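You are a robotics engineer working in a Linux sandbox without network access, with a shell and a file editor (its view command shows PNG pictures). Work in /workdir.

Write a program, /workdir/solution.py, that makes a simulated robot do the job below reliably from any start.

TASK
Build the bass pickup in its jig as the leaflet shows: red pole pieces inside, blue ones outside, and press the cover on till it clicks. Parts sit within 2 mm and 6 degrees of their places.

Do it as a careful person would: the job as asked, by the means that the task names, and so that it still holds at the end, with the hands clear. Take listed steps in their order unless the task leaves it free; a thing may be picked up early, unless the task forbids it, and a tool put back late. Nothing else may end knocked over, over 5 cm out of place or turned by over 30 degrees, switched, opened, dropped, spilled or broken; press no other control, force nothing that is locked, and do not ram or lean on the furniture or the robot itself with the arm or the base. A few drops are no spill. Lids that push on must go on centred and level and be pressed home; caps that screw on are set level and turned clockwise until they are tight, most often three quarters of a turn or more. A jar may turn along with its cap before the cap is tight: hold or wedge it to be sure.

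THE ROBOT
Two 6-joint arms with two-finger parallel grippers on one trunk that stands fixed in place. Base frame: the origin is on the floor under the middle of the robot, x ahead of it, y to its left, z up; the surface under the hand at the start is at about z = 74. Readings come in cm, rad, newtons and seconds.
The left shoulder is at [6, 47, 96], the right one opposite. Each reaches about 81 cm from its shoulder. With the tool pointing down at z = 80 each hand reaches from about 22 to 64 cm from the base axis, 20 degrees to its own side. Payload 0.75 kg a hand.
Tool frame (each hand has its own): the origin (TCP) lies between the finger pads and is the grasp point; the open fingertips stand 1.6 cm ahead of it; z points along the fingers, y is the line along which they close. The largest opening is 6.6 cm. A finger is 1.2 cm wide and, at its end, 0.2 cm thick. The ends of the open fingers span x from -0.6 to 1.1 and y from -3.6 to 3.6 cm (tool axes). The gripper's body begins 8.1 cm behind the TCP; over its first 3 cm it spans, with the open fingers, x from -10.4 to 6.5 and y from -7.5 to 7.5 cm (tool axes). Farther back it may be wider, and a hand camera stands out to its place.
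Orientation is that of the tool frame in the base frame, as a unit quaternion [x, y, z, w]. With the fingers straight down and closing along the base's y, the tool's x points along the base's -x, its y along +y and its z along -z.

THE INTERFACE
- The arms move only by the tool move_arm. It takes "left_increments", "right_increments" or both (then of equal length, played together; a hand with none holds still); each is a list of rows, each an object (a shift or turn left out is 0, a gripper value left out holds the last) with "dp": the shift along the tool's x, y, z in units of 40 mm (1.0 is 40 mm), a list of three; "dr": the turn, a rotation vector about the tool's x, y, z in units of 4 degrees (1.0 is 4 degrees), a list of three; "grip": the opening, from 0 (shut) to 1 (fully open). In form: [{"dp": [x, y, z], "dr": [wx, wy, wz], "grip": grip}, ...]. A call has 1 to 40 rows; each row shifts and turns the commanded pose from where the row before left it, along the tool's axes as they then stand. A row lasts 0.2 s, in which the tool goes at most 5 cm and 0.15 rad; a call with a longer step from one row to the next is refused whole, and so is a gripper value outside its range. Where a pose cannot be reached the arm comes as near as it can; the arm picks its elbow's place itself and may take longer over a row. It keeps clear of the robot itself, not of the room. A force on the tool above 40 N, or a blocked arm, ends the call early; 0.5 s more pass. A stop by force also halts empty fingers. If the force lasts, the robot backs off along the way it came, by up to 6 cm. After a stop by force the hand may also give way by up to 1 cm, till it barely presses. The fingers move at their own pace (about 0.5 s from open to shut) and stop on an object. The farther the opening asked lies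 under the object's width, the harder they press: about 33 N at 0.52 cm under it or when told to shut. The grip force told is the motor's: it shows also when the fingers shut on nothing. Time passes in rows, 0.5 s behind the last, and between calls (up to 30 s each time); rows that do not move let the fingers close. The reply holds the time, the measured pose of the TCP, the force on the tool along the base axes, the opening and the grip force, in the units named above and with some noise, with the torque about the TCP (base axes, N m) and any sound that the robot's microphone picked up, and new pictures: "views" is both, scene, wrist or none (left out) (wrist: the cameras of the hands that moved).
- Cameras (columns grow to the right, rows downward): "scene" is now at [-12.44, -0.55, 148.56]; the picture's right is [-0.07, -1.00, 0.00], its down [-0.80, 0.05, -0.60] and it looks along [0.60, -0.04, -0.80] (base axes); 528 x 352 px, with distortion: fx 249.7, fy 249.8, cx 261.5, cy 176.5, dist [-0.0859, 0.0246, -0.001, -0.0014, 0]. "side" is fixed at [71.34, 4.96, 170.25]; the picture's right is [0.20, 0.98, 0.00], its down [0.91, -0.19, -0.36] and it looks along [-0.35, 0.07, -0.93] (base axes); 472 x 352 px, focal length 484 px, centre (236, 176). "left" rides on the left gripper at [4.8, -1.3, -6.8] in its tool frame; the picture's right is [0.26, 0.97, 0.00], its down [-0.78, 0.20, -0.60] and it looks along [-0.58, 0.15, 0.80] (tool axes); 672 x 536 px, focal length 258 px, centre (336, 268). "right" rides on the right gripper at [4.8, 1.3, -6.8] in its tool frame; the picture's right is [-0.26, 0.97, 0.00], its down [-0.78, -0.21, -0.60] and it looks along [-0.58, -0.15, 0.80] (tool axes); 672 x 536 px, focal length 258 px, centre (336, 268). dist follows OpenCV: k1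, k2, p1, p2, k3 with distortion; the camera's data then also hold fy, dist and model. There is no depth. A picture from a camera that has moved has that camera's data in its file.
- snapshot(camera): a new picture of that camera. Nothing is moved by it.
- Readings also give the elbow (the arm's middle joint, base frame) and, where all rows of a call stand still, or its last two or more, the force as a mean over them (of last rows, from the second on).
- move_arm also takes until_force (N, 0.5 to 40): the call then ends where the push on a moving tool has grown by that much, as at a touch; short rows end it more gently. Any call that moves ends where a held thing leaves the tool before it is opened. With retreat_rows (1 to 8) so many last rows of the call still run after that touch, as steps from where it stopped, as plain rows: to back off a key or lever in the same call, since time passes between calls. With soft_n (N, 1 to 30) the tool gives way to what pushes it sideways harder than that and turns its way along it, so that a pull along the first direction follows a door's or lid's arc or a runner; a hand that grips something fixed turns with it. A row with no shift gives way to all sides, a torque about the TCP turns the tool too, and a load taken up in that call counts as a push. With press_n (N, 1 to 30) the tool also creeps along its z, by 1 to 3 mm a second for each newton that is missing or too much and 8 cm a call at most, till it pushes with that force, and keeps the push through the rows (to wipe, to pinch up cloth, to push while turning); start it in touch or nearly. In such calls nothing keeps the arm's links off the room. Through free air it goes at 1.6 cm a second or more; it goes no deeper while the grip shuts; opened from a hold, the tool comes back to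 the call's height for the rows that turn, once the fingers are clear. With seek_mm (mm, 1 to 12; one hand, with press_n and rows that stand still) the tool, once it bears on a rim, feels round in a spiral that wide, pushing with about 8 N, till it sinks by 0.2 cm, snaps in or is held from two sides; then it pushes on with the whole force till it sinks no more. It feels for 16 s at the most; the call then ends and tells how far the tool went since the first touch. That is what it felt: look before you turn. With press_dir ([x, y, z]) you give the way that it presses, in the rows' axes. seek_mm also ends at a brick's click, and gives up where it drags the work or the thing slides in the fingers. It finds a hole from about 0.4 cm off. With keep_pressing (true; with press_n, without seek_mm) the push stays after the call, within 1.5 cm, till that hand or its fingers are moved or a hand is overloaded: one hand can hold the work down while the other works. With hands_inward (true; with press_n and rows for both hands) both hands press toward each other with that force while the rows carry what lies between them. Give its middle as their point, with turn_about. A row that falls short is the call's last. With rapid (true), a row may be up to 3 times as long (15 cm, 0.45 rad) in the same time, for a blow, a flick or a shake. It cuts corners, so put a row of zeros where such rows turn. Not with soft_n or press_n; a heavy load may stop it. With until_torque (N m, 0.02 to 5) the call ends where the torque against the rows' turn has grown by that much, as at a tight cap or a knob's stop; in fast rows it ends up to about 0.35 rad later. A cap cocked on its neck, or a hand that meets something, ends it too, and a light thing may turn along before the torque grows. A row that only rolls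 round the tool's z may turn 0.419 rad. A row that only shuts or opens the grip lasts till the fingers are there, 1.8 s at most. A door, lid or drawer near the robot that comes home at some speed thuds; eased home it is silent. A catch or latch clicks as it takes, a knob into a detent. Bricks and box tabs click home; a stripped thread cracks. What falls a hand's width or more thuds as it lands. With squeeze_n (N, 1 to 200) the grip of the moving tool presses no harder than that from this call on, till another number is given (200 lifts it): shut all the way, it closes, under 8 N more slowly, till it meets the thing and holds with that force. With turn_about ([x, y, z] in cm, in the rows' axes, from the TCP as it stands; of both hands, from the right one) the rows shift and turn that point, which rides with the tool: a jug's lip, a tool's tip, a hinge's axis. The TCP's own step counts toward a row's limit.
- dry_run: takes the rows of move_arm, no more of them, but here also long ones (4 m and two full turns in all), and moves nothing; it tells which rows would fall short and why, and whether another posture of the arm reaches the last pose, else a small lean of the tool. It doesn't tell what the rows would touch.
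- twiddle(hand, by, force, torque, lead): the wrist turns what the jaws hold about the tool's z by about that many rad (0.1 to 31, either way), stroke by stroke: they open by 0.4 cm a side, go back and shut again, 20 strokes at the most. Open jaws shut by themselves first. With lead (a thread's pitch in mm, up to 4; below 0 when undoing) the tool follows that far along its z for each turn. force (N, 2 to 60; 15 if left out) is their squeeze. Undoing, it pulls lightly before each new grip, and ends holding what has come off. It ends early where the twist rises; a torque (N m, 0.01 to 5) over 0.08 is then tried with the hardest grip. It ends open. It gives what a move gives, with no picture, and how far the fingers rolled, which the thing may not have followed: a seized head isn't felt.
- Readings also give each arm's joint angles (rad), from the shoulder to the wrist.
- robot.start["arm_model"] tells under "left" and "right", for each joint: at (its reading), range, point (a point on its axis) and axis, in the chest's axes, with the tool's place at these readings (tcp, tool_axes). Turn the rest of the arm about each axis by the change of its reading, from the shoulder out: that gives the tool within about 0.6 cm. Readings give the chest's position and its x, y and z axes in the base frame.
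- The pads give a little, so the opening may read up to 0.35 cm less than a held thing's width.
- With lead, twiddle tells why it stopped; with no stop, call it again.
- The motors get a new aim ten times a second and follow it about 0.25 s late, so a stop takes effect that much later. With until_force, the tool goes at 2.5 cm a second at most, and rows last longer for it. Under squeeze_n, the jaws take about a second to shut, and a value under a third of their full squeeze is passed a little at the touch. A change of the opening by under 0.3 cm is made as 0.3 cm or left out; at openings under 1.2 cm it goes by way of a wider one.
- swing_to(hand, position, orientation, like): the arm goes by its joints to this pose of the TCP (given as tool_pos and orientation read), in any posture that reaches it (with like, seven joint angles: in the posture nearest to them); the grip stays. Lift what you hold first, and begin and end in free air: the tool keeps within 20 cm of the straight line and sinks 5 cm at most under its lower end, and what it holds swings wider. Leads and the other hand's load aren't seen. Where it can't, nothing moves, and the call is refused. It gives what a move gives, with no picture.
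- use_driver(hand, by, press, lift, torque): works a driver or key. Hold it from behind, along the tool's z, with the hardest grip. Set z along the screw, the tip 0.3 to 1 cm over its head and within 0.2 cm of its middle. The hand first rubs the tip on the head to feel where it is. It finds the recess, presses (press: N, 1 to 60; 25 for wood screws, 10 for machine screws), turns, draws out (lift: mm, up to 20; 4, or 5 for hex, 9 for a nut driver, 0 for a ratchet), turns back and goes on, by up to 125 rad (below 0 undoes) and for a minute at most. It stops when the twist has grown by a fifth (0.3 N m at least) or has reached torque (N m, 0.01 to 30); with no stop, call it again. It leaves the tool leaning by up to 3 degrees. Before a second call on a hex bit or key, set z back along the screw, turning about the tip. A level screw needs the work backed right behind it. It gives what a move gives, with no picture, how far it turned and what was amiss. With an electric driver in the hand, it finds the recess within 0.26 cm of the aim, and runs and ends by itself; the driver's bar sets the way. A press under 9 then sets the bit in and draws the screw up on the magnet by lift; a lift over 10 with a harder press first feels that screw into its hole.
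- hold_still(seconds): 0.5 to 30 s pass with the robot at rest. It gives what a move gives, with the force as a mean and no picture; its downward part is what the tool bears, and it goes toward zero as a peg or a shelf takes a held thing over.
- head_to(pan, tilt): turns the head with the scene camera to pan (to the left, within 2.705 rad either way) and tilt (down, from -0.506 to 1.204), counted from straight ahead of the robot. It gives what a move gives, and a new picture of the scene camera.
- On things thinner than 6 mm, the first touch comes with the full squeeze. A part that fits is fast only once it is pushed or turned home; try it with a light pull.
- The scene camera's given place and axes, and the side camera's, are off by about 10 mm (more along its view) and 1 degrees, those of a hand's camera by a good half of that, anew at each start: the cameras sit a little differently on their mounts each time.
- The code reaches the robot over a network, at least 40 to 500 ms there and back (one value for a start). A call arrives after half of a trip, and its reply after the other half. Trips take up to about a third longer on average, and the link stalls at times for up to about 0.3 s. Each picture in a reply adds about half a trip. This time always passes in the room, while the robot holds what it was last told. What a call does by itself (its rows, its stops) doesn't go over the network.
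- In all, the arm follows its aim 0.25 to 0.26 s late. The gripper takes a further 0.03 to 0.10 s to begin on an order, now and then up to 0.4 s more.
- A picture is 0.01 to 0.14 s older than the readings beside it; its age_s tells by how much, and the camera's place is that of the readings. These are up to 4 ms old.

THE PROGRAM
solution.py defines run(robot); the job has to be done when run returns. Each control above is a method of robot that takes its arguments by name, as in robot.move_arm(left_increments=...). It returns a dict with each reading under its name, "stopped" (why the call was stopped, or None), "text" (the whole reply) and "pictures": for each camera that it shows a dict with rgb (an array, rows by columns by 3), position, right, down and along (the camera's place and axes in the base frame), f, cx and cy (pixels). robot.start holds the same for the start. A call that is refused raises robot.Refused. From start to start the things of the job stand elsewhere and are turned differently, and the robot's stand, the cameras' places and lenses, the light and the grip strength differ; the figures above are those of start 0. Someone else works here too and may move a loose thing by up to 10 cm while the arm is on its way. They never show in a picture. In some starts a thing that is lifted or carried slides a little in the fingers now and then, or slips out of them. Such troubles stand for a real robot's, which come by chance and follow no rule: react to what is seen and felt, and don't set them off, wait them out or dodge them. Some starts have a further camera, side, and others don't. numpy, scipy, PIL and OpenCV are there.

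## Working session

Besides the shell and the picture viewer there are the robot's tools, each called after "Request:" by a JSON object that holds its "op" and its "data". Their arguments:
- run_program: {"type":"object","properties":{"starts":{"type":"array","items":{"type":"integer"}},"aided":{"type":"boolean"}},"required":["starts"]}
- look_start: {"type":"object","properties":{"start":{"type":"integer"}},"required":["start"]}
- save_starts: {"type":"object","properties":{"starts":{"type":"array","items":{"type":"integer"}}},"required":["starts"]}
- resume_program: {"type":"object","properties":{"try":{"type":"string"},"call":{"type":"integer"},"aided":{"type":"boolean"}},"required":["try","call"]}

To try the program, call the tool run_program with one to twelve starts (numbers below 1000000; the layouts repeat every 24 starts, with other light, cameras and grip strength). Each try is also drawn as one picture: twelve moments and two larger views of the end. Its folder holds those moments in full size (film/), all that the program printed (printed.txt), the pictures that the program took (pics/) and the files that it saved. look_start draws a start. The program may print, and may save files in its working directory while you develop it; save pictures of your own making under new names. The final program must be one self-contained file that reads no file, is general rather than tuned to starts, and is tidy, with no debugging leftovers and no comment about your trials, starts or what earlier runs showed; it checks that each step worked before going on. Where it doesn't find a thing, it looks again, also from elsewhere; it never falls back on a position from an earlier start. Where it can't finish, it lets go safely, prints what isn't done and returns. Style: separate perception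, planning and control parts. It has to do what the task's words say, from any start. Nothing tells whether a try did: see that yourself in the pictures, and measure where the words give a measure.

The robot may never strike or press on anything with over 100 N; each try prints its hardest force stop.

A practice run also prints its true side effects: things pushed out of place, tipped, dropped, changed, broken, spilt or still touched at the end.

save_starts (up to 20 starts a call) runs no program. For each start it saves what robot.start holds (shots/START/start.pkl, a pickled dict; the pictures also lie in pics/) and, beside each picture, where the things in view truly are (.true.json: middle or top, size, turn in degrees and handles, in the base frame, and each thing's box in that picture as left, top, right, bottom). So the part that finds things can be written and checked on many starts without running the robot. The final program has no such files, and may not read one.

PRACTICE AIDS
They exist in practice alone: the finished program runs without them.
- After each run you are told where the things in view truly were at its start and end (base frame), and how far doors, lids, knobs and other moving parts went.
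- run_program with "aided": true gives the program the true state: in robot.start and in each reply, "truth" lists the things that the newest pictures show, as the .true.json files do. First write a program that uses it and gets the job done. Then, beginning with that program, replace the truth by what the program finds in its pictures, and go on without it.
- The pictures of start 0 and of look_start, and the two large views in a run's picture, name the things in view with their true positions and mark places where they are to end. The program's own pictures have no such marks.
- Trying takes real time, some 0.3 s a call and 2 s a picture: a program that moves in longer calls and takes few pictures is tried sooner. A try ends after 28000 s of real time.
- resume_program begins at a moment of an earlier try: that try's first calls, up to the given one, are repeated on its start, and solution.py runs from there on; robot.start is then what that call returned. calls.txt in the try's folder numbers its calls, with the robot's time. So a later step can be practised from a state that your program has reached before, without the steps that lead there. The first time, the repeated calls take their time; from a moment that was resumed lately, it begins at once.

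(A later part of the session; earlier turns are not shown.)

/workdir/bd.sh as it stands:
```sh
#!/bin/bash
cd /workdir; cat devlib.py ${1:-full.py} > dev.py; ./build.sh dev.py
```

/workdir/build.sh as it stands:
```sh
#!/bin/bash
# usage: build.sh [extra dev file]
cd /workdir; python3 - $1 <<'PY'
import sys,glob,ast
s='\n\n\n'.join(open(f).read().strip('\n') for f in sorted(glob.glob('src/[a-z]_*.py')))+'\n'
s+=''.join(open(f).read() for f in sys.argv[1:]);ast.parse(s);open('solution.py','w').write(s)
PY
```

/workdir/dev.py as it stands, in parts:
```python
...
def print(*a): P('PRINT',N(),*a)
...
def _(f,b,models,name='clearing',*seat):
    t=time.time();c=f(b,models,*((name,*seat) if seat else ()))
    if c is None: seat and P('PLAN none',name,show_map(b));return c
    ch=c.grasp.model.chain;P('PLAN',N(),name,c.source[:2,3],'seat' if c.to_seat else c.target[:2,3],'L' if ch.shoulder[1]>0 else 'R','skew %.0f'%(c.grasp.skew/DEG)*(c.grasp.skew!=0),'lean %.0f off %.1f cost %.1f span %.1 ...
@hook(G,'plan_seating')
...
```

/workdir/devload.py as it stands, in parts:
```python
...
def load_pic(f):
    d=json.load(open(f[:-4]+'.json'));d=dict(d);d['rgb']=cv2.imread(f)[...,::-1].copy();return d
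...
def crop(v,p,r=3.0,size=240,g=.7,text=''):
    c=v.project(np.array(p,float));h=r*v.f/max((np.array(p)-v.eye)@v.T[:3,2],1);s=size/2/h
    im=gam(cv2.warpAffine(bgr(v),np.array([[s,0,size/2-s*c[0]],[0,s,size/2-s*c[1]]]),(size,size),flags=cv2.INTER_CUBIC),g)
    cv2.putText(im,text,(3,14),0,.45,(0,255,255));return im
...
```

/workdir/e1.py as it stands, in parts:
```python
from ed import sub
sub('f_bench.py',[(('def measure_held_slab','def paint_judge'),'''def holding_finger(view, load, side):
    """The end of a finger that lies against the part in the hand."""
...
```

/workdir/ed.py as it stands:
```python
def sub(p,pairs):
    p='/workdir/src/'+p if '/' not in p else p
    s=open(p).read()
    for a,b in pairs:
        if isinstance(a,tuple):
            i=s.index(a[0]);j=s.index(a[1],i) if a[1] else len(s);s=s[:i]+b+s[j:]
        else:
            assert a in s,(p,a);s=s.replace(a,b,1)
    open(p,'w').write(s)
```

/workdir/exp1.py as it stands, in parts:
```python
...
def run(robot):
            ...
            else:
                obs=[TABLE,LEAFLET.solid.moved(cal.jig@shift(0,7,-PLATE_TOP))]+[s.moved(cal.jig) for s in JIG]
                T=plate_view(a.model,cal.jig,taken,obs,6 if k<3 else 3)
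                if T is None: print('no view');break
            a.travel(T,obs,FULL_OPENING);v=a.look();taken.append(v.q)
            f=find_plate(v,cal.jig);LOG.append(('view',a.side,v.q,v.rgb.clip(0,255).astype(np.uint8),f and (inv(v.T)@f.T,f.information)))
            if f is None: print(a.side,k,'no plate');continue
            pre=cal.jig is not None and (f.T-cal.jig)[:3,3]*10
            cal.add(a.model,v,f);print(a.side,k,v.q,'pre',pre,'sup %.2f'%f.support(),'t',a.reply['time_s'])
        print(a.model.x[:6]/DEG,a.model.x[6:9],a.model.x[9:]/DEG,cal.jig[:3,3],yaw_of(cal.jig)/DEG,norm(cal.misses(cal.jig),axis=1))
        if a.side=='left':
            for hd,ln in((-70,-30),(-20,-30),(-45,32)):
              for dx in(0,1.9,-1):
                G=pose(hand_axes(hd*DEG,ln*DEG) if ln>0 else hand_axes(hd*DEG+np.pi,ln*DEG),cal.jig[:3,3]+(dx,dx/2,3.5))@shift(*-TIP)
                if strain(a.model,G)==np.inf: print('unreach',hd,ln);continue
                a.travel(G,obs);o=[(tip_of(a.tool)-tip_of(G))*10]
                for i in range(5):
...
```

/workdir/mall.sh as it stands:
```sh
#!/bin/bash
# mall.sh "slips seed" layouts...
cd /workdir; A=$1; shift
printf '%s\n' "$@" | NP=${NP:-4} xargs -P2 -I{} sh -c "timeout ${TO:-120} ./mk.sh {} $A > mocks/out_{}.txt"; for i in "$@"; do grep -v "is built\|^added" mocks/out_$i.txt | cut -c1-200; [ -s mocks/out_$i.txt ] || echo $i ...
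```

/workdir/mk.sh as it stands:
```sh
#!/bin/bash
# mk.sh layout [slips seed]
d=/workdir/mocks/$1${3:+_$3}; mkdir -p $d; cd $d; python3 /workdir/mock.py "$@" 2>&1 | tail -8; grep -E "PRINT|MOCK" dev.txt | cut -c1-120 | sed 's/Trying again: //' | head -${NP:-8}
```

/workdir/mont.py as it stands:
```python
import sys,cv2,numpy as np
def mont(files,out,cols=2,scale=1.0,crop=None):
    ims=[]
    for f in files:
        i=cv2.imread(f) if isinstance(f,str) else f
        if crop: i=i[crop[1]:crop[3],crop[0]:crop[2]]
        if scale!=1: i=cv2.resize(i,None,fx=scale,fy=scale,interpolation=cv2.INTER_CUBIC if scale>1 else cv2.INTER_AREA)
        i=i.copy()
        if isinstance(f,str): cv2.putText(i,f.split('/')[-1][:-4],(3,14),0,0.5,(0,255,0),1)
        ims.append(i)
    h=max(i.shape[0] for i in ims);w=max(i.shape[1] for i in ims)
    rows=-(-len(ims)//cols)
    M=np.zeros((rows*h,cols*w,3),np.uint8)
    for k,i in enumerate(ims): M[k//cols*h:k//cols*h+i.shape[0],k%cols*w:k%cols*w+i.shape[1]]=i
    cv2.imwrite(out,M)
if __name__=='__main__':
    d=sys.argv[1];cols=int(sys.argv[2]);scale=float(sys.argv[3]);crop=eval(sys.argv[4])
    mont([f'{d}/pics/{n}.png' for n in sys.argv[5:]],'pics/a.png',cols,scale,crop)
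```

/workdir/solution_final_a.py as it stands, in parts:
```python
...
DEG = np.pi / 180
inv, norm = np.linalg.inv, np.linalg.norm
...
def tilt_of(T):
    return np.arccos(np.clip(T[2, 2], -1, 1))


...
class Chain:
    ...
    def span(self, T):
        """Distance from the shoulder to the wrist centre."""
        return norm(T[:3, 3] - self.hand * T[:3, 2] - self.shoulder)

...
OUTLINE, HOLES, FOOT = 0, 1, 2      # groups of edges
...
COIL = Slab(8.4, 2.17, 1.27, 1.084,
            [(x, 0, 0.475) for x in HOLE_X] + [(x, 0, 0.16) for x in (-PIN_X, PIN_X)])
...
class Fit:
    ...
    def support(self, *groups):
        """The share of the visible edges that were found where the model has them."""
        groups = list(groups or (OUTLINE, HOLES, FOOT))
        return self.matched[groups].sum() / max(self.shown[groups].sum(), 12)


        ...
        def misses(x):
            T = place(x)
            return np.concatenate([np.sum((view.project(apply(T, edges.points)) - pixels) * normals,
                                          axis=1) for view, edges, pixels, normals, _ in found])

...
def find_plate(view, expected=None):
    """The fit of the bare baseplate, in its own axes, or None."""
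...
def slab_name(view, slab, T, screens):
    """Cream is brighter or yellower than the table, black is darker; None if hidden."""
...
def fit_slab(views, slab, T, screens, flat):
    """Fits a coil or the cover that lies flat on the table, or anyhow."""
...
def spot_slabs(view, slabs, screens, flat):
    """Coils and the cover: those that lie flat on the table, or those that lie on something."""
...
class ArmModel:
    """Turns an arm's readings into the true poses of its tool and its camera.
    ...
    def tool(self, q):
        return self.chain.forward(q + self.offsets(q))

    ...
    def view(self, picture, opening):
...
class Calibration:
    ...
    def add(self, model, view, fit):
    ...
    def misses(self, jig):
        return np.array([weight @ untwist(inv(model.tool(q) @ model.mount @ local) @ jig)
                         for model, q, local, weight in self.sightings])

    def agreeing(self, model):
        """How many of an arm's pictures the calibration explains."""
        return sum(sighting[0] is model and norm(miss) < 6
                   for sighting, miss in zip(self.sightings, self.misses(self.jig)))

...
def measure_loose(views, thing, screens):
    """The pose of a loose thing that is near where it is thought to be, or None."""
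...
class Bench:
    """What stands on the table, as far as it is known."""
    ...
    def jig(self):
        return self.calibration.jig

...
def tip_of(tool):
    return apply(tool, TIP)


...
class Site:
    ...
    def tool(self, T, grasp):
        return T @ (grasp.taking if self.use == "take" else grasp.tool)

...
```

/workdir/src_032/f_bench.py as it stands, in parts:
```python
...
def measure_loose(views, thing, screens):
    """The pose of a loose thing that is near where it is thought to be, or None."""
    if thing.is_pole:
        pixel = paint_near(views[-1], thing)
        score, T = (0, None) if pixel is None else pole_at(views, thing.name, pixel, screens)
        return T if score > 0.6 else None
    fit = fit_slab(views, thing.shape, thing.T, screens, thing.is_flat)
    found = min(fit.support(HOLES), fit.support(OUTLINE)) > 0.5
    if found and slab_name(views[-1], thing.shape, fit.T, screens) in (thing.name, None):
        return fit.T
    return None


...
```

```bash
cd /workdir && cp -r src src_033 && python3 - <<'EOF'
from ed import sub
sub('f_bench.py',[('''    """The pose of a loose thing that is near where it is thought to be, or None."""
''','''    """The pose of a loose thing that the last picture shows about where it should be, or None."""
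'''),('''    fit = fit_slab(views, thing.shape, thing.T, screens, thing.is_flat)
    found = min(fit.support(HOLES), fit.support(OUTLINE)) > 0.5
    if found and slab_name(views[-1], thing.shape, fit.T, screens) in (thing.name, None):
        return fit.T
    return None
''','''    fit = fit_slab(views[-1:], thing.shape, thing.T, screens, thing.is_flat)
    if (min(fit.support(HOLES), fit.support(OUTLINE)) < 0.5
            or slab_name(views[-1], thing.shape, fit.T, screens) not in (thing.name, None)):
        return None
    if len(views) > 1 and norm((fit.T - thing.T)[:3, 3]) < 0.4:
        fit = fit_slab(views, thing.shape, thing.T, screens, thing.is_flat)
    return fit.T
''')])
EOF
sed -n 12,30p src/f_bench.py
```

```text
def measure_loose(views, thing, screens):
    """The pose of a loose thing that the last picture shows about where it should be, or None."""
    if thing.is_pole:
        pixel = paint_near(views[-1], thing)
        score, T = (0, None) if pixel is None else pole_at(views, thing.name, pixel, screens)
        return T if score > 0.6 else None
    fit = fit_slab(views[-1:], thing.shape, thing.T, screens, thing.is_flat)
    if (min(fit.support(HOLES), fit.support(OUTLINE)) < 0.5
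            or slab_name(views[-1], thing.shape, fit.T, screens) not in (thing.name, None)):
        return None
    if len(views) > 1 and norm((fit.T - thing.T)[:3, 3]) < 0.4:
        fit = fit_slab(views, thing.shape, thing.T, screens, thing.is_flat)
    return fit.T


def slid(load, x):
    """The pose of a held part that has shifted and turned by x between the pads."""
    return turned_about(load.T, TIP - (0, 0, 0.4), x)
```

Request:
{"op": "save_starts", "data": {"starts": [207]}}

```text
shots/207: start.pkl, pics/000_scene.true.json, pics/000_right.true.json, pics/000_left.true.json, pics/000_side.true.json
```

```bash
cd /workdir && cat > an27.py <<'EOF'
exec(open('devload.py').read())
st=pickle.load(open('shots/207/start.pkl','rb'));b=Bench();M={s:ArmModel(st,s) for s in('left','right')}
R='runs/033_start207/pics/'
for f in sorted(glob.glob(R+'0[0-6]?_*.png')):
    side=f[:-4].split('_')[-1]
    if '/000_' in f: continue
    v=M[side].view(load_pic(f),6.6);fit=find_plate(v,b.jig)
    if fit: b.calibration.add(M[side],v,fit)
b.plate=b.jig
V=[M['left'].view(load_pic(R+n+'_left.png'),o) for n,o in(('246',4.97),('248',3.77))]
t=[t for t in spot_slabs(V[0],[COIL],[],True) if t.name=='cream coil'][0]
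print('first look',t.T[:3,3])
old=fit_slab(V,COIL,t.T,[],True);print('joint support',old.support(HOLES),old.support(OUTLINE))
print('new result',measure_loose(V,t,[]))
v=M['left'].view(load_pic(R+'267_left.png'),6.6);print([(t.name,t.T[:2,3]) for t in spot_slabs(v,[COIL],[],True)])
EOF
python3 an27.py; ./bd.sh && TO=400 ./mall.sh "" 3 20
```

```text
first look [40.35 -8.89 73.94]
joint support 0.5718933382485912 0.6410056497059003
new result None
[('cream coil', array([ 34.37, -11.77]))]
3 seated 11 click True t 794 cpu 41 hits []
20 seated 11 click True t 918 cpu 45 hits []
```

```bash
cd /workdir && ./build.sh && cp solution.py solution_final_b.py && awk 'length>100' solution.py | wc -l && grep -n -i -E "truth|open\(|pickle|imwrite|debug|TODO" solution.py; python3 -m pyflakes solution.py 2>&1 | head
```

```text
0
python3.13: No module named pyflakes
```

Request:
{"op": "run_program", "data": {"starts": [210,211,212,213,214,215,216,217,218,219]}}

```text
start 210: the program ran to its end; ended at 900 s after 619 calls; force stops 0; side effects: none; picture: runs/035_start210/film.png
truly, at the start (base frame, cm): cream coil middle [34.9, -17.4, 74.6], turned 7.0 degrees; black coil middle [55.8, -12.3, 74.6], turned 115.0 degrees; tall red pole piece middle [61.9, 35.4, 75.0], turned 170.0 degrees; tall red pole piece middle [33.2, 39.6, 75.0], turned 1.0 degrees; tall red pole piece middle [61.8, 30.6, 75.0], turned 157.0 degrees; tall red pole piece middle [53.7, -1.3, 75.0], turned 129.0 degrees; short blue pole piece middle [66.1, 27.3, 74.9], turned -141.0 degrees; short blue pole piece middle [40.1, 13.9, 74.9], turned 143.0 degrees; short blue pole piece middle [59.1, 34.5, 74.9], turned 54.0 degrees; short blue pole piece middle [43.2, 10.2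, 74.9], turned 174.0 degrees; pickup cover middle [38.9, 0.3, 74.9], turned 85.0 degrees; pickup baseplate middle [52.0, 10.0, 76.0], turned -90.0 degrees; pickup leaflet middle [76.6, -1.2, 87.3], turned -79.0 degrees
truly, at the end (base frame, cm): cream coil middle [50.9, 10.0, 76.3], turned 90.0 degrees; black coil middle [53.1, 10.0, 76.3], turned -90.0 degrees; tall red pole piece middle [50.9, 11.0, 76.7], turned 157.0 degrees; tall red pole piece middle [53.1, 11.0, 76.7], turned 112.0 degrees; tall red pole piece middle [53.1, 9.1, 76.7], turned 146.0 degrees; tall red pole piece middle [50.9, 9.1, 76.7], turned -156.0 degrees; short blue pole piece middle [50.9, 7.2, 76.6], turned 172.0 degrees; short blue pole piece middle [53.1, 12.9, 76.6], turned -95.0 degrees; short blue pole piece middle [50.9, 12.9, 76.6], turned 55.0 degrees; short blue pole piece middle [53.1, 7.2, 76.6], turned -112.0 degrees; pickup cover middle [52.0, 10.0, 76.6], turned 90.0 degrees; red scrap tray middle [46.0, -51.8, 75.4], turned -90.0 degrees; thumb nut middle [45.7, -67.2, 88.2], turned -90.0 degrees; silver-topped valve middle [45.7, -72.6, 81.1], turned -90.0 degrees; valve cage middle [45.7, -75.0, 82.6], turned -90.0 degrees; silver-topped valve middle [45.7, -77.4, 81.1], turned -90.0 degrees
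The pickup is built and its cover has clicked home.

start 211: the program ran to its end; ended at 1000 s after 606 calls; force stops 0; side effects: none; picture: runs/035_start211/film.png
truly, at the start (base frame, cm): cream coil middle [33.0, -15.0, 74.6], turned 58.0 degrees; black coil middle [60.7, 12.2, 74.6], turned 15.0 degrees; tall red pole piece middle [43.6, 25.9, 75.0], turned 135.0 degrees; tall red pole piece middle [62.1, 25.6, 75.0], turned 8.0 degrees; tall red pole piece middle [52.2, -13.4, 75.0], turned 161.0 degrees; tall red pole piece middle [63.2, -3.1, 75.0], turned 13.0 degrees; short blue pole piece middle [30.7, 11.9, 74.9], turned 44.0 degrees; short blue pole piece middle [39.0, 1.2, 74.9], turned -118.0 degrees; short blue pole piece middle [43.8, 9.0, 74.9], turned -65.0 degrees; short blue pole piece middle [62.0, 5.4, 74.9], turned -47.0 degrees; pickup cover middle [58.0, -21.1, 74.9], turned -95.0 degrees; pickup baseplate middle [52.0, 0.0, 76.0], turned -90.0 degrees; pickup leaflet middle [78.6, -2.1, 87.3], turned -88.0 degrees
truly, at the end (base frame, cm): cream coil middle [50.8, 0.0, 76.3], turned -91.0 degrees; black coil middle [53.1, -0.1, 76.3], turned -91.0 degrees; tall red pole piece middle [53.1, 0.9, 76.7], turned -59.0 degrees; tall red pole piece middle [50.8, 0.9, 76.7], turned 9.0 degrees; tall red pole piece middle [53.0, -1.0, 76.7], turned -79.0 degrees; tall red pole piece middle [50.8, -1.0, 76.7], turned 57.0 degrees; short blue pole piece middle [53.0, -2.9, 76.6], turned -58.0 degrees; short blue pole piece middle [53.1, 2.8, 76.6], turned 1.0 degrees; short blue pole piece middle [50.8, 2.8, 76.6], turned 67.0 degrees; short blue pole piece middle [50.8, -2.9, 76.6], turned -124.0 degrees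; pickup cover middle [51.9, 0.0, 76.6], turned -91.0 degrees; red scrap tray middle [46.0, -61.8, 75.4], turned -90.0 degrees; thumb nut middle [45.7, -77.2, 88.2], turned -90.0 degrees
The pickup is built and its cover has clicked home.

start 212: the program ran to its end; ended at 1159 s after 681 calls; force stops 0; side effects: none; picture: runs/035_start212/film.png
truly, at the start (base frame, cm): cream coil middle [55.7, -15.4, 74.6], turned 10.0 degrees; black coil middle [38.0, -0.3, 74.6], turned 7.0 degrees; tall red pole piece middle [43.1, 5.5, 75.0], turned -90.0 degrees; tall red pole piece middle [48.7, -9.1, 75.0], turned -104.0 degrees; tall red pole piece middle [67.0, 26.5, 75.0], turned -58.0 degrees; short blue pole piece middle [34.6, 5.0, 74.9], turned -87.0 degrees; short blue pole piece middle [47.7, 24.9, 74.9], turned -81.0 degrees; short blue pole piece middle [51.6, -10.1, 74.9], turned 82.0 degrees; pickup cover middle [52.5, -26.2, 74.9], turned 52.0 degrees; pickup baseplate middle [57.0, 0.0, 76.0], turned -90.0 degrees
truly, at the end (base frame, cm): cream coil middle [55.9, 0.0, 76.3], turned -90.0 degrees; black coil middle [58.1, 0.0, 76.3], turned -90.0 degrees; tall red pole piece middle [58.1, 0.9, 76.7], turned -13.0 degrees; tall red pole piece middle [58.1, -1.0, 76.7], turned 39.0 degrees; tall red pole piece middle [55.9, -0.9, 76.7], turned -13.0 degrees; tall red pole piece middle [55.9, 0.9, 76.7], turned -56.0 degrees; short blue pole piece middle [58.0, 2.8, 76.6], turned 86.0 degrees; short blue pole piece middle [55.9, -2.8, 76.6], turned -151.0 degrees; short blue pole piece middle [55.9, 2.8, 76.6], turned 69.0 degrees; short blue pole piece middle [58.0, -2.9, 76.6], turned 168.0 degrees; pickup cover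 middle [57.0, 0.0, 76.6], turned -90.0 degrees; red scrap tray middle [51.0, -61.8, 75.4], turned -90.0 degrees; thumb nut middle [50.7, -77.2, 88.2], turned -90.0 degrees
The pickup is built and its cover has clicked home.

start 213: the program ran to its end; ended at 1062 s after 631 calls; force stops 0; side effects: none; picture: runs/035_start213/film.png
truly, at the start (base frame, cm): cream coil middle [35.3, -2.3, 74.6], turned 172.0 degrees; black coil middle [47.9, -19.5, 74.6], turned -153.0 degrees; tall red pole piece middle [31.3, 2.0, 75.0], turned -108.0 degrees; tall red pole piece middle [42.4, -1.2, 75.0], turned 44.0 degrees; tall red pole piece middle [61.6, -7.3, 75.0], turned 149.0 degrees; tall red pole piece middle [44.7, 7.1, 75.0], turned -40.0 degrees; short blue pole piece middle [66.9, 25.9, 74.9], turned -33.0 degrees; short blue pole piece middle [42.1, -5.5, 74.9], turned -45.0 degrees; short blue pole piece middle [39.0, 4.7, 74.9], turned -64.0 degrees; short blue pole piece middle [58.4, -11.1, 74.9], turned -39.0 degrees; pickup cover middle [50.2, -28.1, 74.9], turned -174.0 degrees; pickup baseplate middle [52.0, 0.0, 76.0], turned -90.0 degrees
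truly, at the end (base frame, cm): cream coil middle [50.9, 0.0, 76.3], turned -91.0 degrees; black coil middle [53.1, 0.0, 76.3], turned -90.0 degrees; tall red pole piece middle [50.9, 0.9, 76.7], turned -16.0 degrees; tall red pole piece middle [53.1, -1.0, 76.7], turned 135.0 degrees; tall red pole piece middle [50.8, -1.0, 76.7], turned -137.0 degrees; tall red pole piece middle [53.1, 0.9, 76.7], turned 18.0 degrees; short blue pole piece middle [50.8, -2.9, 76.6], turned 12.0 degrees; short blue pole piece middle [53.1, 2.8, 76.6], turned 12.0 degrees; short blue pole piece middle [50.9, 2.8, 76.6], turned 70.0 degrees; short blue pole piece middle [53.1, -2.9, 76.6], turned -23.0 degrees; pickup cover middle [52.0, 0.0, 76.6], turned 89.0 degrees; red scrap tray middle [46.0, -61.8, 75.4], turned -90.0 degrees; thumb nut middle [45.7, -77.2, 88.2], turned -90.0 degrees
The pickup is built and its cover has clicked home.

start 214: the program ran to its end; ended at 862 s after 544 calls; force stops 0; side effects: none; picture: runs/035_start214/film.png
truly, at the start (base frame, cm): cream coil middle [51.1, -22.1, 74.6], turned -60.0 degrees; black coil middle [32.3, 4.8, 74.6], turned -100.0 degrees; tall red pole piece middle [46.4, 14.7, 75.0], turned 19.0 degrees; tall red pole piece middle [63.1, 22.0, 75.0], turned 15.0 degrees; tall red pole piece middle [28.7, 13.8, 75.0], turned 6.0 degrees; tall red pole piece middle [40.0, -5.2, 75.0], turned 37.0 degrees; short blue pole piece middle [55.6, -14.9, 74.9], turned 122.0 degrees; short blue pole piece middle [57.8, 18.5, 74.9], turned 98.0 degrees; short blue pole piece middle [49.9, -11.4, 74.9], turned 138.0 degrees; short blue pole piece middle [39.1, 0.5, 74.9], turned -20.0 degrees; pickup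 cover middle [62.9, -19.5, 74.9], turned 85.0 degrees; pickup baseplate middle [52.0, 0.0, 76.0], turned -90.0 degrees
truly, at the end (base frame, cm): cream coil middle [50.9, 0.0, 76.3], turned 90.0 degrees; black coil middle [53.1, 0.0, 76.3], turned -89.0 degrees; tall red pole piece middle [50.8, -1.0, 76.7], turned 18.0 degrees; tall red pole piece middle [50.8, 0.9, 76.7], turned 3.0 degrees; tall red pole piece middle [53.1, 1.0, 76.7], turned 174.0 degrees; tall red pole piece middle [53.1, -0.9, 76.7], turned 156.0 degrees; short blue pole piece middle [50.8, 2.9, 76.6], turned 171.0 degrees; short blue pole piece middle [53.1, -2.8, 76.6], turned -156.0 degrees; short blue pole piece middle [53.1, 2.9, 76.6], turned 101.0 degrees; pickup cover middle [52.0, 0.0, 76.6], turned 90.0 degrees; red scrap tray middle [46.0, -61.8, 75.4], turned -90.0 degrees; thumb nut middle [45.7, -77.2, 88.2], turned -90.0 degrees
The pickup is built and its cover has clicked home.

start 215: the program ran to its end; ended at 921 s after 574 calls; force stops 0; side effects: none; picture: runs/035_start215/film.png
truly, at the start (base frame, cm): cream coil middle [39.9, 4.5, 74.6], turned 174.0 degrees; black coil middle [37.0, -13.4, 74.6], turned -113.0 degrees; tall red pole piece middle [38.1, 11.8, 75.0], turned 147.0 degrees; tall red pole piece middle [52.8, -13.5, 75.0], turned 94.0 degrees; tall red pole piece middle [41.0, 12.5, 75.0], turned -97.0 degrees; tall red pole piece middle [51.1, -18.4, 75.0], turned -171.0 degrees; short blue pole piece middle [42.2, 0.8, 74.9], turned -179.0 degrees; short blue pole piece middle [56.5, -14.8, 74.9], turned -176.0 degrees; short blue pole piece middle [61.9, 7.0, 74.9], turned 32.0 degrees; short blue pole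 piece middle [59.0, 13.0, 74.9], turned -121.0 degrees; pickup cover middle [41.2, -25.9, 74.9], turned -126.0 degrees; pickup baseplate middle [52.0, 0.0, 76.0], turned -90.0 degrees
truly, at the end (base frame, cm): cream coil middle [50.9, -0.1, 76.3], turned 90.0 degrees; black coil middle [53.1, -0.1, 76.3], turned -90.0 degrees; tall red pole piece middle [50.8, 0.9, 76.7], turned -106.0 degrees; tall red pole piece middle [53.1, -1.0, 76.7], turned -162.0 degrees; tall red pole piece middle [53.1, 0.9, 76.7], turned 54.0 degrees; tall red pole piece middle [50.8, -1.0, 76.7], turned -22.0 degrees; short blue pole piece middle [53.1, -2.9, 76.6], turned -165.0 degrees; short blue pole piece middle [50.9, 2.8, 76.6], turned 12.0 degrees; short blue pole piece middle [53.1, 2.8, 76.6], turned -59.0 degrees; pickup cover middle [52.0, -0.1, 76.6], turned 89.0 degrees; red scrap tray middle [46.0, -61.8, 75.4], turned -90.0 degrees; thumb nut middle [45.7, -77.2, 88.2], turned -90.0 degrees
Trying again: the blue pole is not where it was.
The pickup is built and its cover has clicked home.

start 216: the program ran to its end; ended at 1019 s after 722 calls; force stops 0; side effects: none; picture: runs/035_start216/film.png
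truly, at the start (base frame, cm): cream coil middle [40.3, -12.1, 74.6], turned 0.0 degrees; black coil middle [44.7, -20.4, 74.6], turned -53.0 degrees; tall red pole piece middle [41.1, 5.2, 75.0], turned 100.0 degrees; tall red pole piece middle [38.1, 12.2, 75.0], turned -32.0 degrees; tall red pole piece middle [47.2, -1.2, 75.0], turned 26.0 degrees; tall red pole piece middle [41.4, -0.5, 75.0], turned -176.0 degrees; short blue pole piece middle [44.1, 4.0, 74.9], turned 104.0 degrees; short blue pole piece middle [49.9, 45.8, 74.9], turned -130.0 degrees; short blue pole piece middle [59.4, 14.1, 74.9], turned -76.0 degrees; short blue pole piece middle [41.1, 17.0, 74.9], turned 55.0 degrees; pickup cover middle [54.5, -17.5, 74.9], turned -110.0 degrees; pickup baseplate middle [52.0, 10.0, 76.0], turned -90.0 degrees; red scrap tray middle [46.0, -51.8, 75.4], turned -90.0 degrees
truly, at the end (base frame, cm): cream coil middle [50.9, 9.9, 76.3], turned 90.0 degrees; black coil middle [53.1, 9.9, 76.3], turned -90.0 degrees; tall red pole piece middle [53.1, 10.9, 76.7], turned -168.0 degrees; tall red pole piece middle [50.9, 10.9, 76.7], turned 39.0 degrees; tall red pole piece middle [50.9, 9.0, 76.7], turned -177.0 degrees; tall red pole piece middle [53.1, 9.0, 76.7], turned -165.0 degrees; short blue pole piece middle [53.1, 12.8, 76.6], turned 123.0 degrees; short blue pole piece middle [50.9, 12.8, 76.6], turned -69.0 degrees; short blue pole piece middle [50.9, 7.1, 76.6], turned -104.0 degrees; short blue pole piece middle [53.1, 7.1, 76.6], turned 162.0 degrees; pickup cover middle [52.0, 10.0, 76.6], turned -90.0 degrees; red scrap tray middle [46.0, -51.8, 75.4], turned -90.0 degrees; thumb nut middle [45.7, -67.2, 88.2], turned -90.0 degrees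; silver-topped valve middle [45.7, -72.6, 81.1], turned -90.0 degrees; valve cage middle [45.7, -75.0, 82.6], turned -90.0 degrees; silver-topped valve middle [45.7, -77.4, 81.1], turned -90.0 degrees
Trying again: the red pole is not seen where it should be.
The pickup is built and its cover has clicked home.

start 217: the program ran to its end; ended at 842 s after 563 calls; force stops 0; side effects: none; picture: runs/035_start217/film.png
truly, at the start (base frame, cm): cream coil middle [57.0, -5.4, 74.6], turned -166.0 degrees; black coil middle [42.7, 5.3, 74.6], turned -32.0 degrees; tall red pole piece middle [46.0, 26.8, 75.0], turned 119.0 degrees; tall red pole piece middle [59.0, 13.8, 75.0], turned 132.0 degrees; tall red pole piece middle [62.4, 14.9, 75.0], turned 92.0 degrees; tall red pole piece middle [42.4, 15.2, 75.0], turned 145.0 degrees; short blue pole piece middle [29.3, 10.3, 74.9], turned -142.0 degrees; short blue pole piece middle [42.6, 42.7, 74.9], turned -43.0 degrees; short blue pole piece middle [36.0, 16.2, 74.9], turned -151.0 degrees; short blue pole piece middle [59.6, 27.6, 74.9], turned -18.0 degrees; pickup cover middle [52.4, -18.7, 74.9], turned -110.0 degrees; pickup baseplate middle [52.0, 10.0, 76.0], turned -90.0 degrees
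truly, at the end (base frame, cm): cream coil middle [50.9, 9.9, 76.3], turned -90.0 degrees; black coil middle [53.1, 9.9, 76.3], turned 90.0 degrees; tall red pole piece middle [53.1, 10.9, 76.7], turned 44.0 degrees; tall red pole piece middle [50.9, 10.9, 76.7], turned 87.0 degrees; tall red pole piece middle [50.9, 9.0, 76.7], turned 2.0 degrees; tall red pole piece middle [53.2, 9.0, 76.7], turned -123.0 degrees; short blue pole piece middle [50.9, 7.1, 76.6], turned -36.0 degrees; short blue pole piece middle [51.0, 12.8, 76.6], turned 4.0 degrees; short blue pole piece middle [53.1, 12.8, 76.6], turned -61.0 degrees; short blue pole piece middle [53.1, 7.1, 76.6], turned 11.0 degrees; pickup cover middle [52.0, 10.0, 76.6], turned -90.0 degrees; red scrap tray middle [46.0, -51.8, 75.4], turned -90.0 degrees; silver-topped valve middle [45.7, -72.6, 81.1], turned -90.0 degrees; valve cage middle [45.7, -75.0, 82.6], turned -90.0 degrees; silver-topped valve middle [45.7, -77.4, 81.1], turned -90.0 degrees; amplifier chassis middle [48.0, -75.0, 81.3], turned -90.0 degrees
The pickup is built and its cover has clicked home.

start 218: the program ran to its end; ended at 1408 s after 715 calls; force stops 0; side effects: none; picture: runs/035_start218/film.png
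truly, at the start (base frame, cm): cream coil middle [49.9, -14.4, 74.6], turned -158.0 degrees; black coil middle [59.8, -1.1, 74.6], turned -161.0 degrees; tall red pole piece middle [48.0, 38.9, 75.0], turned -142.0 degrees; tall red pole piece middle [41.7, 19.2, 75.0], turned -132.0 degrees; tall red pole piece middle [39.4, -4.6, 75.0], turned -121.0 degrees; tall red pole piece middle [54.3, 44.2, 75.0], turned -37.0 degrees; short blue pole piece middle [56.1, 25.5, 74.9], turned -94.0 degrees; short blue pole piece middle [63.4, 6.5, 74.9], turned 73.0 degrees; short blue pole piece middle [33.3, 27.9, 74.9], turned -39.0 degrees; short blue pole piece middle [65.5, 15.1, 74.9], turned 94.0 degrees; pickup cover middle [55.4, -30.7, 74.9], turned 24.0 degrees; pickup baseplate middle [52.0, 10.0, 76.0], turned -90.0 degrees
truly, at the end (base frame, cm): cream coil middle [50.9, 10.0, 76.3], turned 89.0 degrees; black coil middle [53.1, 10.0, 76.3], turned 89.0 degrees; tall red pole piece middle [50.8, 9.1, 76.7], turned -51.0 degrees; tall red pole piece middle [53.1, 10.9, 76.7], turned 54.0 degrees; tall red pole piece middle [53.1, 9.0, 76.7], turned -123.0 degrees; tall red pole piece middle [50.8, 11.0, 76.7], turned 40.0 degrees; short blue pole piece middle [53.1, 7.1, 76.6], turned -2.0 degrees; short blue pole piece middle [50.8, 7.2, 76.6], turned 135.0 degrees; short blue pole piece middle [53.1, 12.8, 76.6], turned 57.0 degrees; short blue pole piece middle [50.9, 12.9, 76.6], turned 143.0 degrees; pickup cover middle [52.0, 10.0, 76.6], turned -91.0 degrees; red scrap tray middle [46.0, -51.8, 75.4], turned -90.0 degrees; silver-topped valve middle [45.7, -72.6, 81.1], turned -90.0 degrees; valve cage middle [45.7, -75.0, 82.6], turned -90.0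 degrees; silver-topped valve middle [45.7, -77.4, 81.1], turned -90.0 degrees; amplifier chassis middle [47.9, -75.0, 81.3], turned -90.0 degrees
Trying again: the fingers did not close on the cream coil.
Trying again: the fingers did not close on the cream coil.
Trying again: the fingers did not close on the cream coil.
Trying again: the cream coil slipped out of the fingers.
Trying again: the cream coil slipped out of the fingers.
Trying again: the fingers did not close on the cream coil.
The pickup is built and its cover has clicked home.

start 219: the program ran to its end; ended at 1108 s after 622 calls; force stops 0; side effects: none; picture: runs/035_start219/film.png
truly, at the start (base frame, cm): cream coil middle [44.7, -16.5, 74.6], turned -69.0 degrees; black coil middle [61.7, -23.8, 74.6], turned 93.0 degrees; tall red pole piece middle [36.4, 21.7, 75.0], turned -14.0 degrees; tall red pole piece middle [58.3, 6.0, 75.0], turned 82.0 degrees; tall red pole piece middle [44.3, 5.3, 75.0], turned -106.0 degrees; tall red pole piece middle [37.0, -7.7, 75.0], turned 54.0 degrees; short blue pole piece middle [44.1, 21.8, 74.9], turned 113.0 degrees; short blue pole piece middle [42.9, 17.9, 74.9], turned 32.0 degrees; short blue pole piece middle [60.0, 15.9, 74.9], turned -96.0 degrees; short blue pole piece middle [49.2, 29.8, 74.9], turned -15.0 degrees; pickup cover middle [39.9, -31.0, 74.9], turned -114.0 degrees; pickup baseplate middle [52.0, 0.0, 76.0], turned -90.0 degrees
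truly, at the end (base frame, cm): cream coil middle [50.9, 0.0, 76.3], turned 90.0 degrees; black coil middle [53.1, 0.0, 76.3], turned 90.0 degrees; tall red pole piece middle [50.9, 1.0, 76.7], turned 93.0 degrees; tall red pole piece middle [50.9, -0.9, 76.7], turned 11.0 degrees; tall red pole piece middle [53.1, -0.9, 76.7], turned -57.0 degrees; tall red pole piece middle [53.1, 1.0, 76.7], turned 84.0 degrees; short blue pole piece middle [53.1, -2.8, 76.6], turned -169.0 degrees; short blue pole piece middle [50.9, 2.8, 76.6], turned -162.0 degrees; short blue pole piece middle [50.9, -2.9, 76.6], turned -108.0 degrees; short blue pole piece middle [53.1, 2.9, 76.6], turned 149.0 degrees; pickup cover middle [52.0, 0.0, 76.6], turned 90.0 degrees; red scrap tray middle [46.0, -61.8, 75.4], turned -90.0 degrees; thumb nut middle [45.7, -77.2, 88.2], turned -90.0 degrees
The pickup is built and its cover has clicked home.
```

```bash
cd /workdir && cat > contact.py <<'EOF'
import sys,glob,os
from PIL import Image,ImageDraw
run,a,b=sys.argv[1],int(sys.argv[2]),int(sys.argv[3]);W=int(sys.argv[4]) if len(sys.argv)>4 else 5
F=[f for f in sorted(glob.glob(run+'/pics/*.png')) if a<=int(os.path.basename(f).split('_')[0])<=b]
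w=1500//W;h=w*400//500
S=Image.new('RGB',(w*W,h*((len(F)+W-1)//W)))
for i,f in enumerate(F):
    t=Image.open(f).convert('RGB').crop((86,0,586,400)).resize((w,h),Image.LANCZOS);ImageDraw.Draw(t).text((4,4),os.path.basename(f)[:-4],fill=(255,255,0));S.paste(t,(w*(i%W),h*(i//W)))
S.save('pics/contact.png');print(len(F))
EOF
ls runs/035_start218/pics/*.png | xargs -n1 basename | sed 's/.png//' | tr '\n' ' '; python3 contact.py runs/035_start218 135 360 6
```

```text
000_left 000_right 000_scene 000_side 004_left 007_left 011_left 014_left 018_left 021_left 024_left 028_left 031_left 034_left 039_right 042_right 046_right 050_right 054_right 057_right 059_right 064_right 066_right 068_right 071_right 073_right 076_right 078_right 081_right 085_right 087_right 090_right 117_right 150_left 152_left 169_left 182_left 187_left 191_right 193_right 208_right 210_right 212_right 234_right 236_right 238_right 253_right 255_right 257_right 274_right 277_right 279_right 293_right 296_right 298_right 313_right 317_right 319_right 343_right 360_left 362_left 379_left 390_left 394_left 396_left 398_left 412_left 423_left 427_left 430_left 433_left 446_left 457_left 462_left 464_left 466_left 478_left 490_left 495_left 497_left 499_left 515_left 528_left 532_left 534_left 536_left 548_left 564_left 568_left 570_left 572_left 580_left 594_left 598_left 600_left 602_left 617_left 631_left 635_left 638_left 640_left 653_left 671_left 675_left 678_right 680_right 690_right 711_left 713_left 728_left 753_left 757_left 27
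```

View /workdir/pics/contact.png

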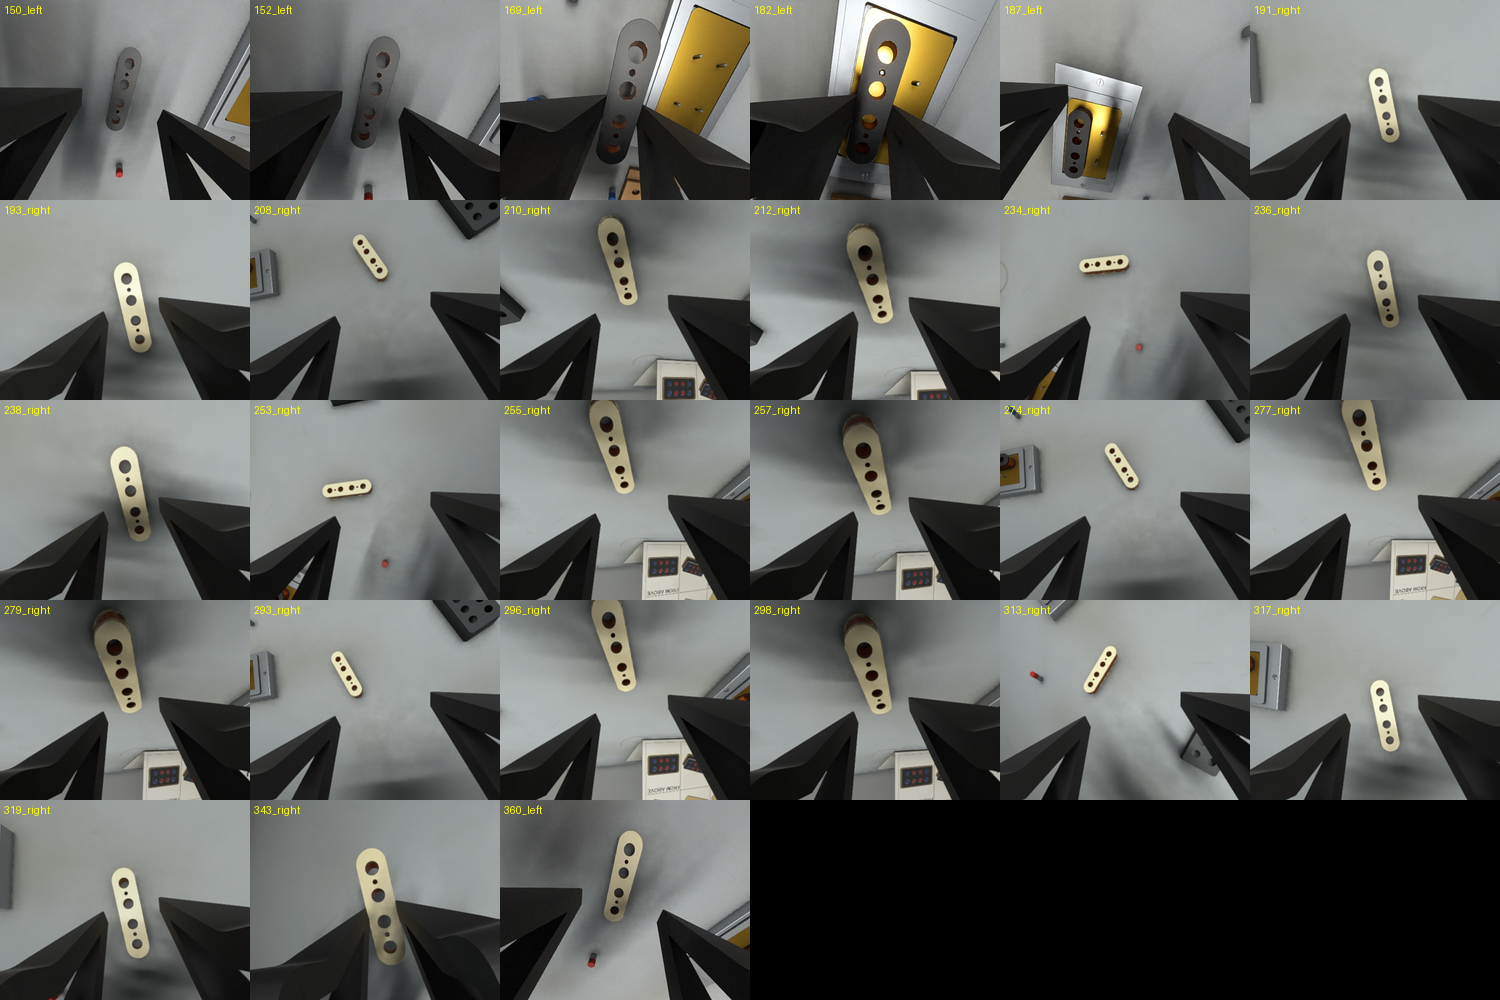

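Request:
{"op": "save_starts", "data": {"starts": [218,216,215]}}

```text
shots/218: start.pkl, pics/000_scene.true.json, pics/000_right.true.json, pics/000_left.true.json, pics/000_side.true.json
shots/216: start.pkl, pics/000_scene.true.json, pics/000_right.true.json, pics/000_left.true.json, pics/000_side.true.json
shots/215: start.pkl, pics/000_scene.true.json, pics/000_right.true.json, pics/000_left.true.json, pics/000_side.true.json
```

```bash
cd /workdir && cat > rebuild.py <<'EOF'
exec(open('devload.py').read())
def rebuild(run,verbose=False):
    k=run.split('start')[-1];st=pickle.load(open(f'shots/{k}/start.pkl','rb'));b=Bench();M={s:ArmModel(st,s) for s in('left','right')}
    F=[f for f in sorted(glob.glob(run+'/pics/*.png')) if '/000_' not in f]
    for side in M:
        while F[0].endswith(side+'.png'):
            f=F.pop(0);v=M[side].view(load_pic(f),6.6);fit=find_plate(v,b.jig)
            if fit: b.calibration.add(M[side],v,fit)
            if verbose: print(f[-13:],fit and '%.2f'%fit.support(),b.jig is not None and b.calibration.agreeing(M[side]))
            if b.jig is not None and b.calibration.agreeing(M[side])>=9: break
    b.plate=b.jig
    return b,M,st
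EOF
cat > an28.py <<'EOF'
exec(open('rebuild.py').read())
R='runs/035_start218';b,M,st=rebuild(R,True)
c=b.calibration
print(norm(c.misses(c.jig),axis=1))
for s,m in M.items(): print(s,m.x[:6]/DEG,m.x[6:9],m.x[9:]/DEG)
print(b.jig[:3,3])
for n,o in(('191',4.97),('193',3.77),('208',6.6),('210',4.97),('212',3.77),('234',6.6),('236',4.97),('238',3.77),('255',4.97),('257',3.77),('277',4.97),('279',3.77),('296',4.97),('298',3.77),('317',4.97),('319',3.77)):
    v=M['right'].view(load_pic(f'{R}/pics/{n}_right.png'),o)
    t=[t for t in spot_slabs(v,[COIL],[],True) if t.name=='cream coil']
    if not t: print(n,None);continue
    t=t[0];fr=fit_slab([v],COIL,t.T,[],False)
    print(n,'flat',t.T[:3,3],'free',fr.T[:3,3],'tilt %.1f'%(tilt_of(fr.T)/DEG),'sup %.2f'%fr.support(),'tip',tip_of(v.tool),'lean %.0f'%(np.arcsin(v.tool[2,0])/DEG),'span %.1f'%M['right'].chain.span(v.tool))
EOF
python3 an28.py
```

```text
/004_left.png 0.99 1
/007_left.png None 1
/011_left.png 0.99 2
/014_left.png 0.95 3
/018_left.png 0.97 4
/021_left.png 0.98 5
/024_left.png 0.89 6
/028_left.png 0.98 7
/031_left.png 0.90 8
/034_left.png 0.98 9
039_right.png 0.98 1
042_right.png 0.99 2
046_right.png 0.99 3
050_right.png 1.00 4
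054_right.png 1.00 5
057_right.png 1.00 6
059_right.png 0.85 6
064_right.png 1.00 7
066_right.png 0.99 8
068_right.png 1.00 9
[ 1.68  0.72  4.16  1.55  1.48  3.26  2.10  4.24  1.35  3.79  2.10  2.90  7.99  2.59  3.59  3.38  2.00  1.36  1.50]
left [ 1.18  0.42 -0.21  1.37  1.92 -1.56] [ 0.25  0.41  1.40] [ 0.46 -0.14 -0.32 -0.14 -0.14]
right [ 1.09  0.79 -1.80  0.86 -3.33 -3.51] [-0.62  0.41 -0.02] [-0.53  0.45  0.04  0.05  0.38]
[ 52.43  11.26  75.70]
191 flat [ 50.98 -13.22  74.27] free [ 51.02 -13.30  74.29] tilt 4.4 sup 1.00 tip [ 51.14 -13.14  81.06] lean 24 span 47.8
193 flat [ 50.99 -13.18  74.29] free [ 50.95 -13.10  74.30] tilt 4.3 sup 0.99 tip [ 51.19 -12.86  78.24] lean 24 span 48.2
208 flat [ 51.62 -13.96  74.38] free [ 51.68 -13.96  74.30] tilt 1.5 sup 0.94 tip [ 40.61 -15.85  86.08] lean 40 span 36.7
210 flat [ 51.61 -14.22  74.24] free [ 51.60 -14.19  74.23] tilt 1.8 sup 0.98 tip [ 51.45 -13.92  81.11] lean -15 span 51.3
212 flat [ 51.57 -14.26  74.26] free [ 51.55 -14.24  74.27] tilt 1.3 sup 0.97 tip [ 51.58 -14.11  77.85] lean -16 span 50.7
234 flat [ 51.26 -12.98  74.22] free [ 51.28 -13.00  74.20] tilt 1.0 sup 0.92 tip [41.62 -6.52 86.26] lean 40 span 58.6
236 flat [ 51.38 -13.30  74.21] free [ 51.42 -13.38  74.21] tilt 4.4 sup 1.00 tip [ 51.34 -12.83  81.09] lean 9 span 53.5
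238 flat [ 51.38 -13.29  74.24] free [ 51.41 -13.36  74.25] tilt 3.8 sup 0.99 tip [ 51.45 -13.07  77.84] lean 9 span 53.3
255 flat [ 50.74 -12.16  74.15] free [ 50.75 -12.14  74.13] tilt 1.2 sup 0.98 tip [ 50.60 -11.71  80.98] lean -27 span 47.8
257 flat [ 50.74 -12.19  74.20] free [ 50.76 -12.19  74.19] tilt 1.0 sup 0.92 tip [ 50.63 -12.01  77.87] lean -27 span 47.3
277 flat [ 50.56 -11.72  74.19] free [ 50.58 -11.71  74.16] tilt 1.2 sup 0.98 tip [ 50.72 -11.47  81.12] lean -28 span 47.7
279 flat [ 50.55 -11.76  74.19] free [ 50.56 -11.77  74.19] tilt 1.1 sup 0.94 tip [ 50.57 -11.62  77.94] lean -28 span 47.2
296 flat [ 49.83 -10.50  74.18] free [ 49.84 -10.49  74.16] tilt 1.1 sup 0.97 tip [ 49.89 -10.24  81.06] lean -28 span 48.1
298 flat [ 49.82 -10.51  74.20] free [ 49.83 -10.50  74.19] tilt 1.0 sup 0.96 tip [ 49.71 -10.39  77.91] lean -28 span 47.6
317 flat [ 49.97 -10.40  74.29] free [ 50.00 -10.49  74.32] tilt 4.5 sup 1.00 tip [ 50.16 -10.44  81.29] lean 34 span 45.8
319 flat [ 49.99 -10.37  74.31] free [ 50.02 -10.46  74.34] tilt 4.8 sup 1.00 tip [ 50.19 -10.59  78.06] lean 33 span 45.8
```

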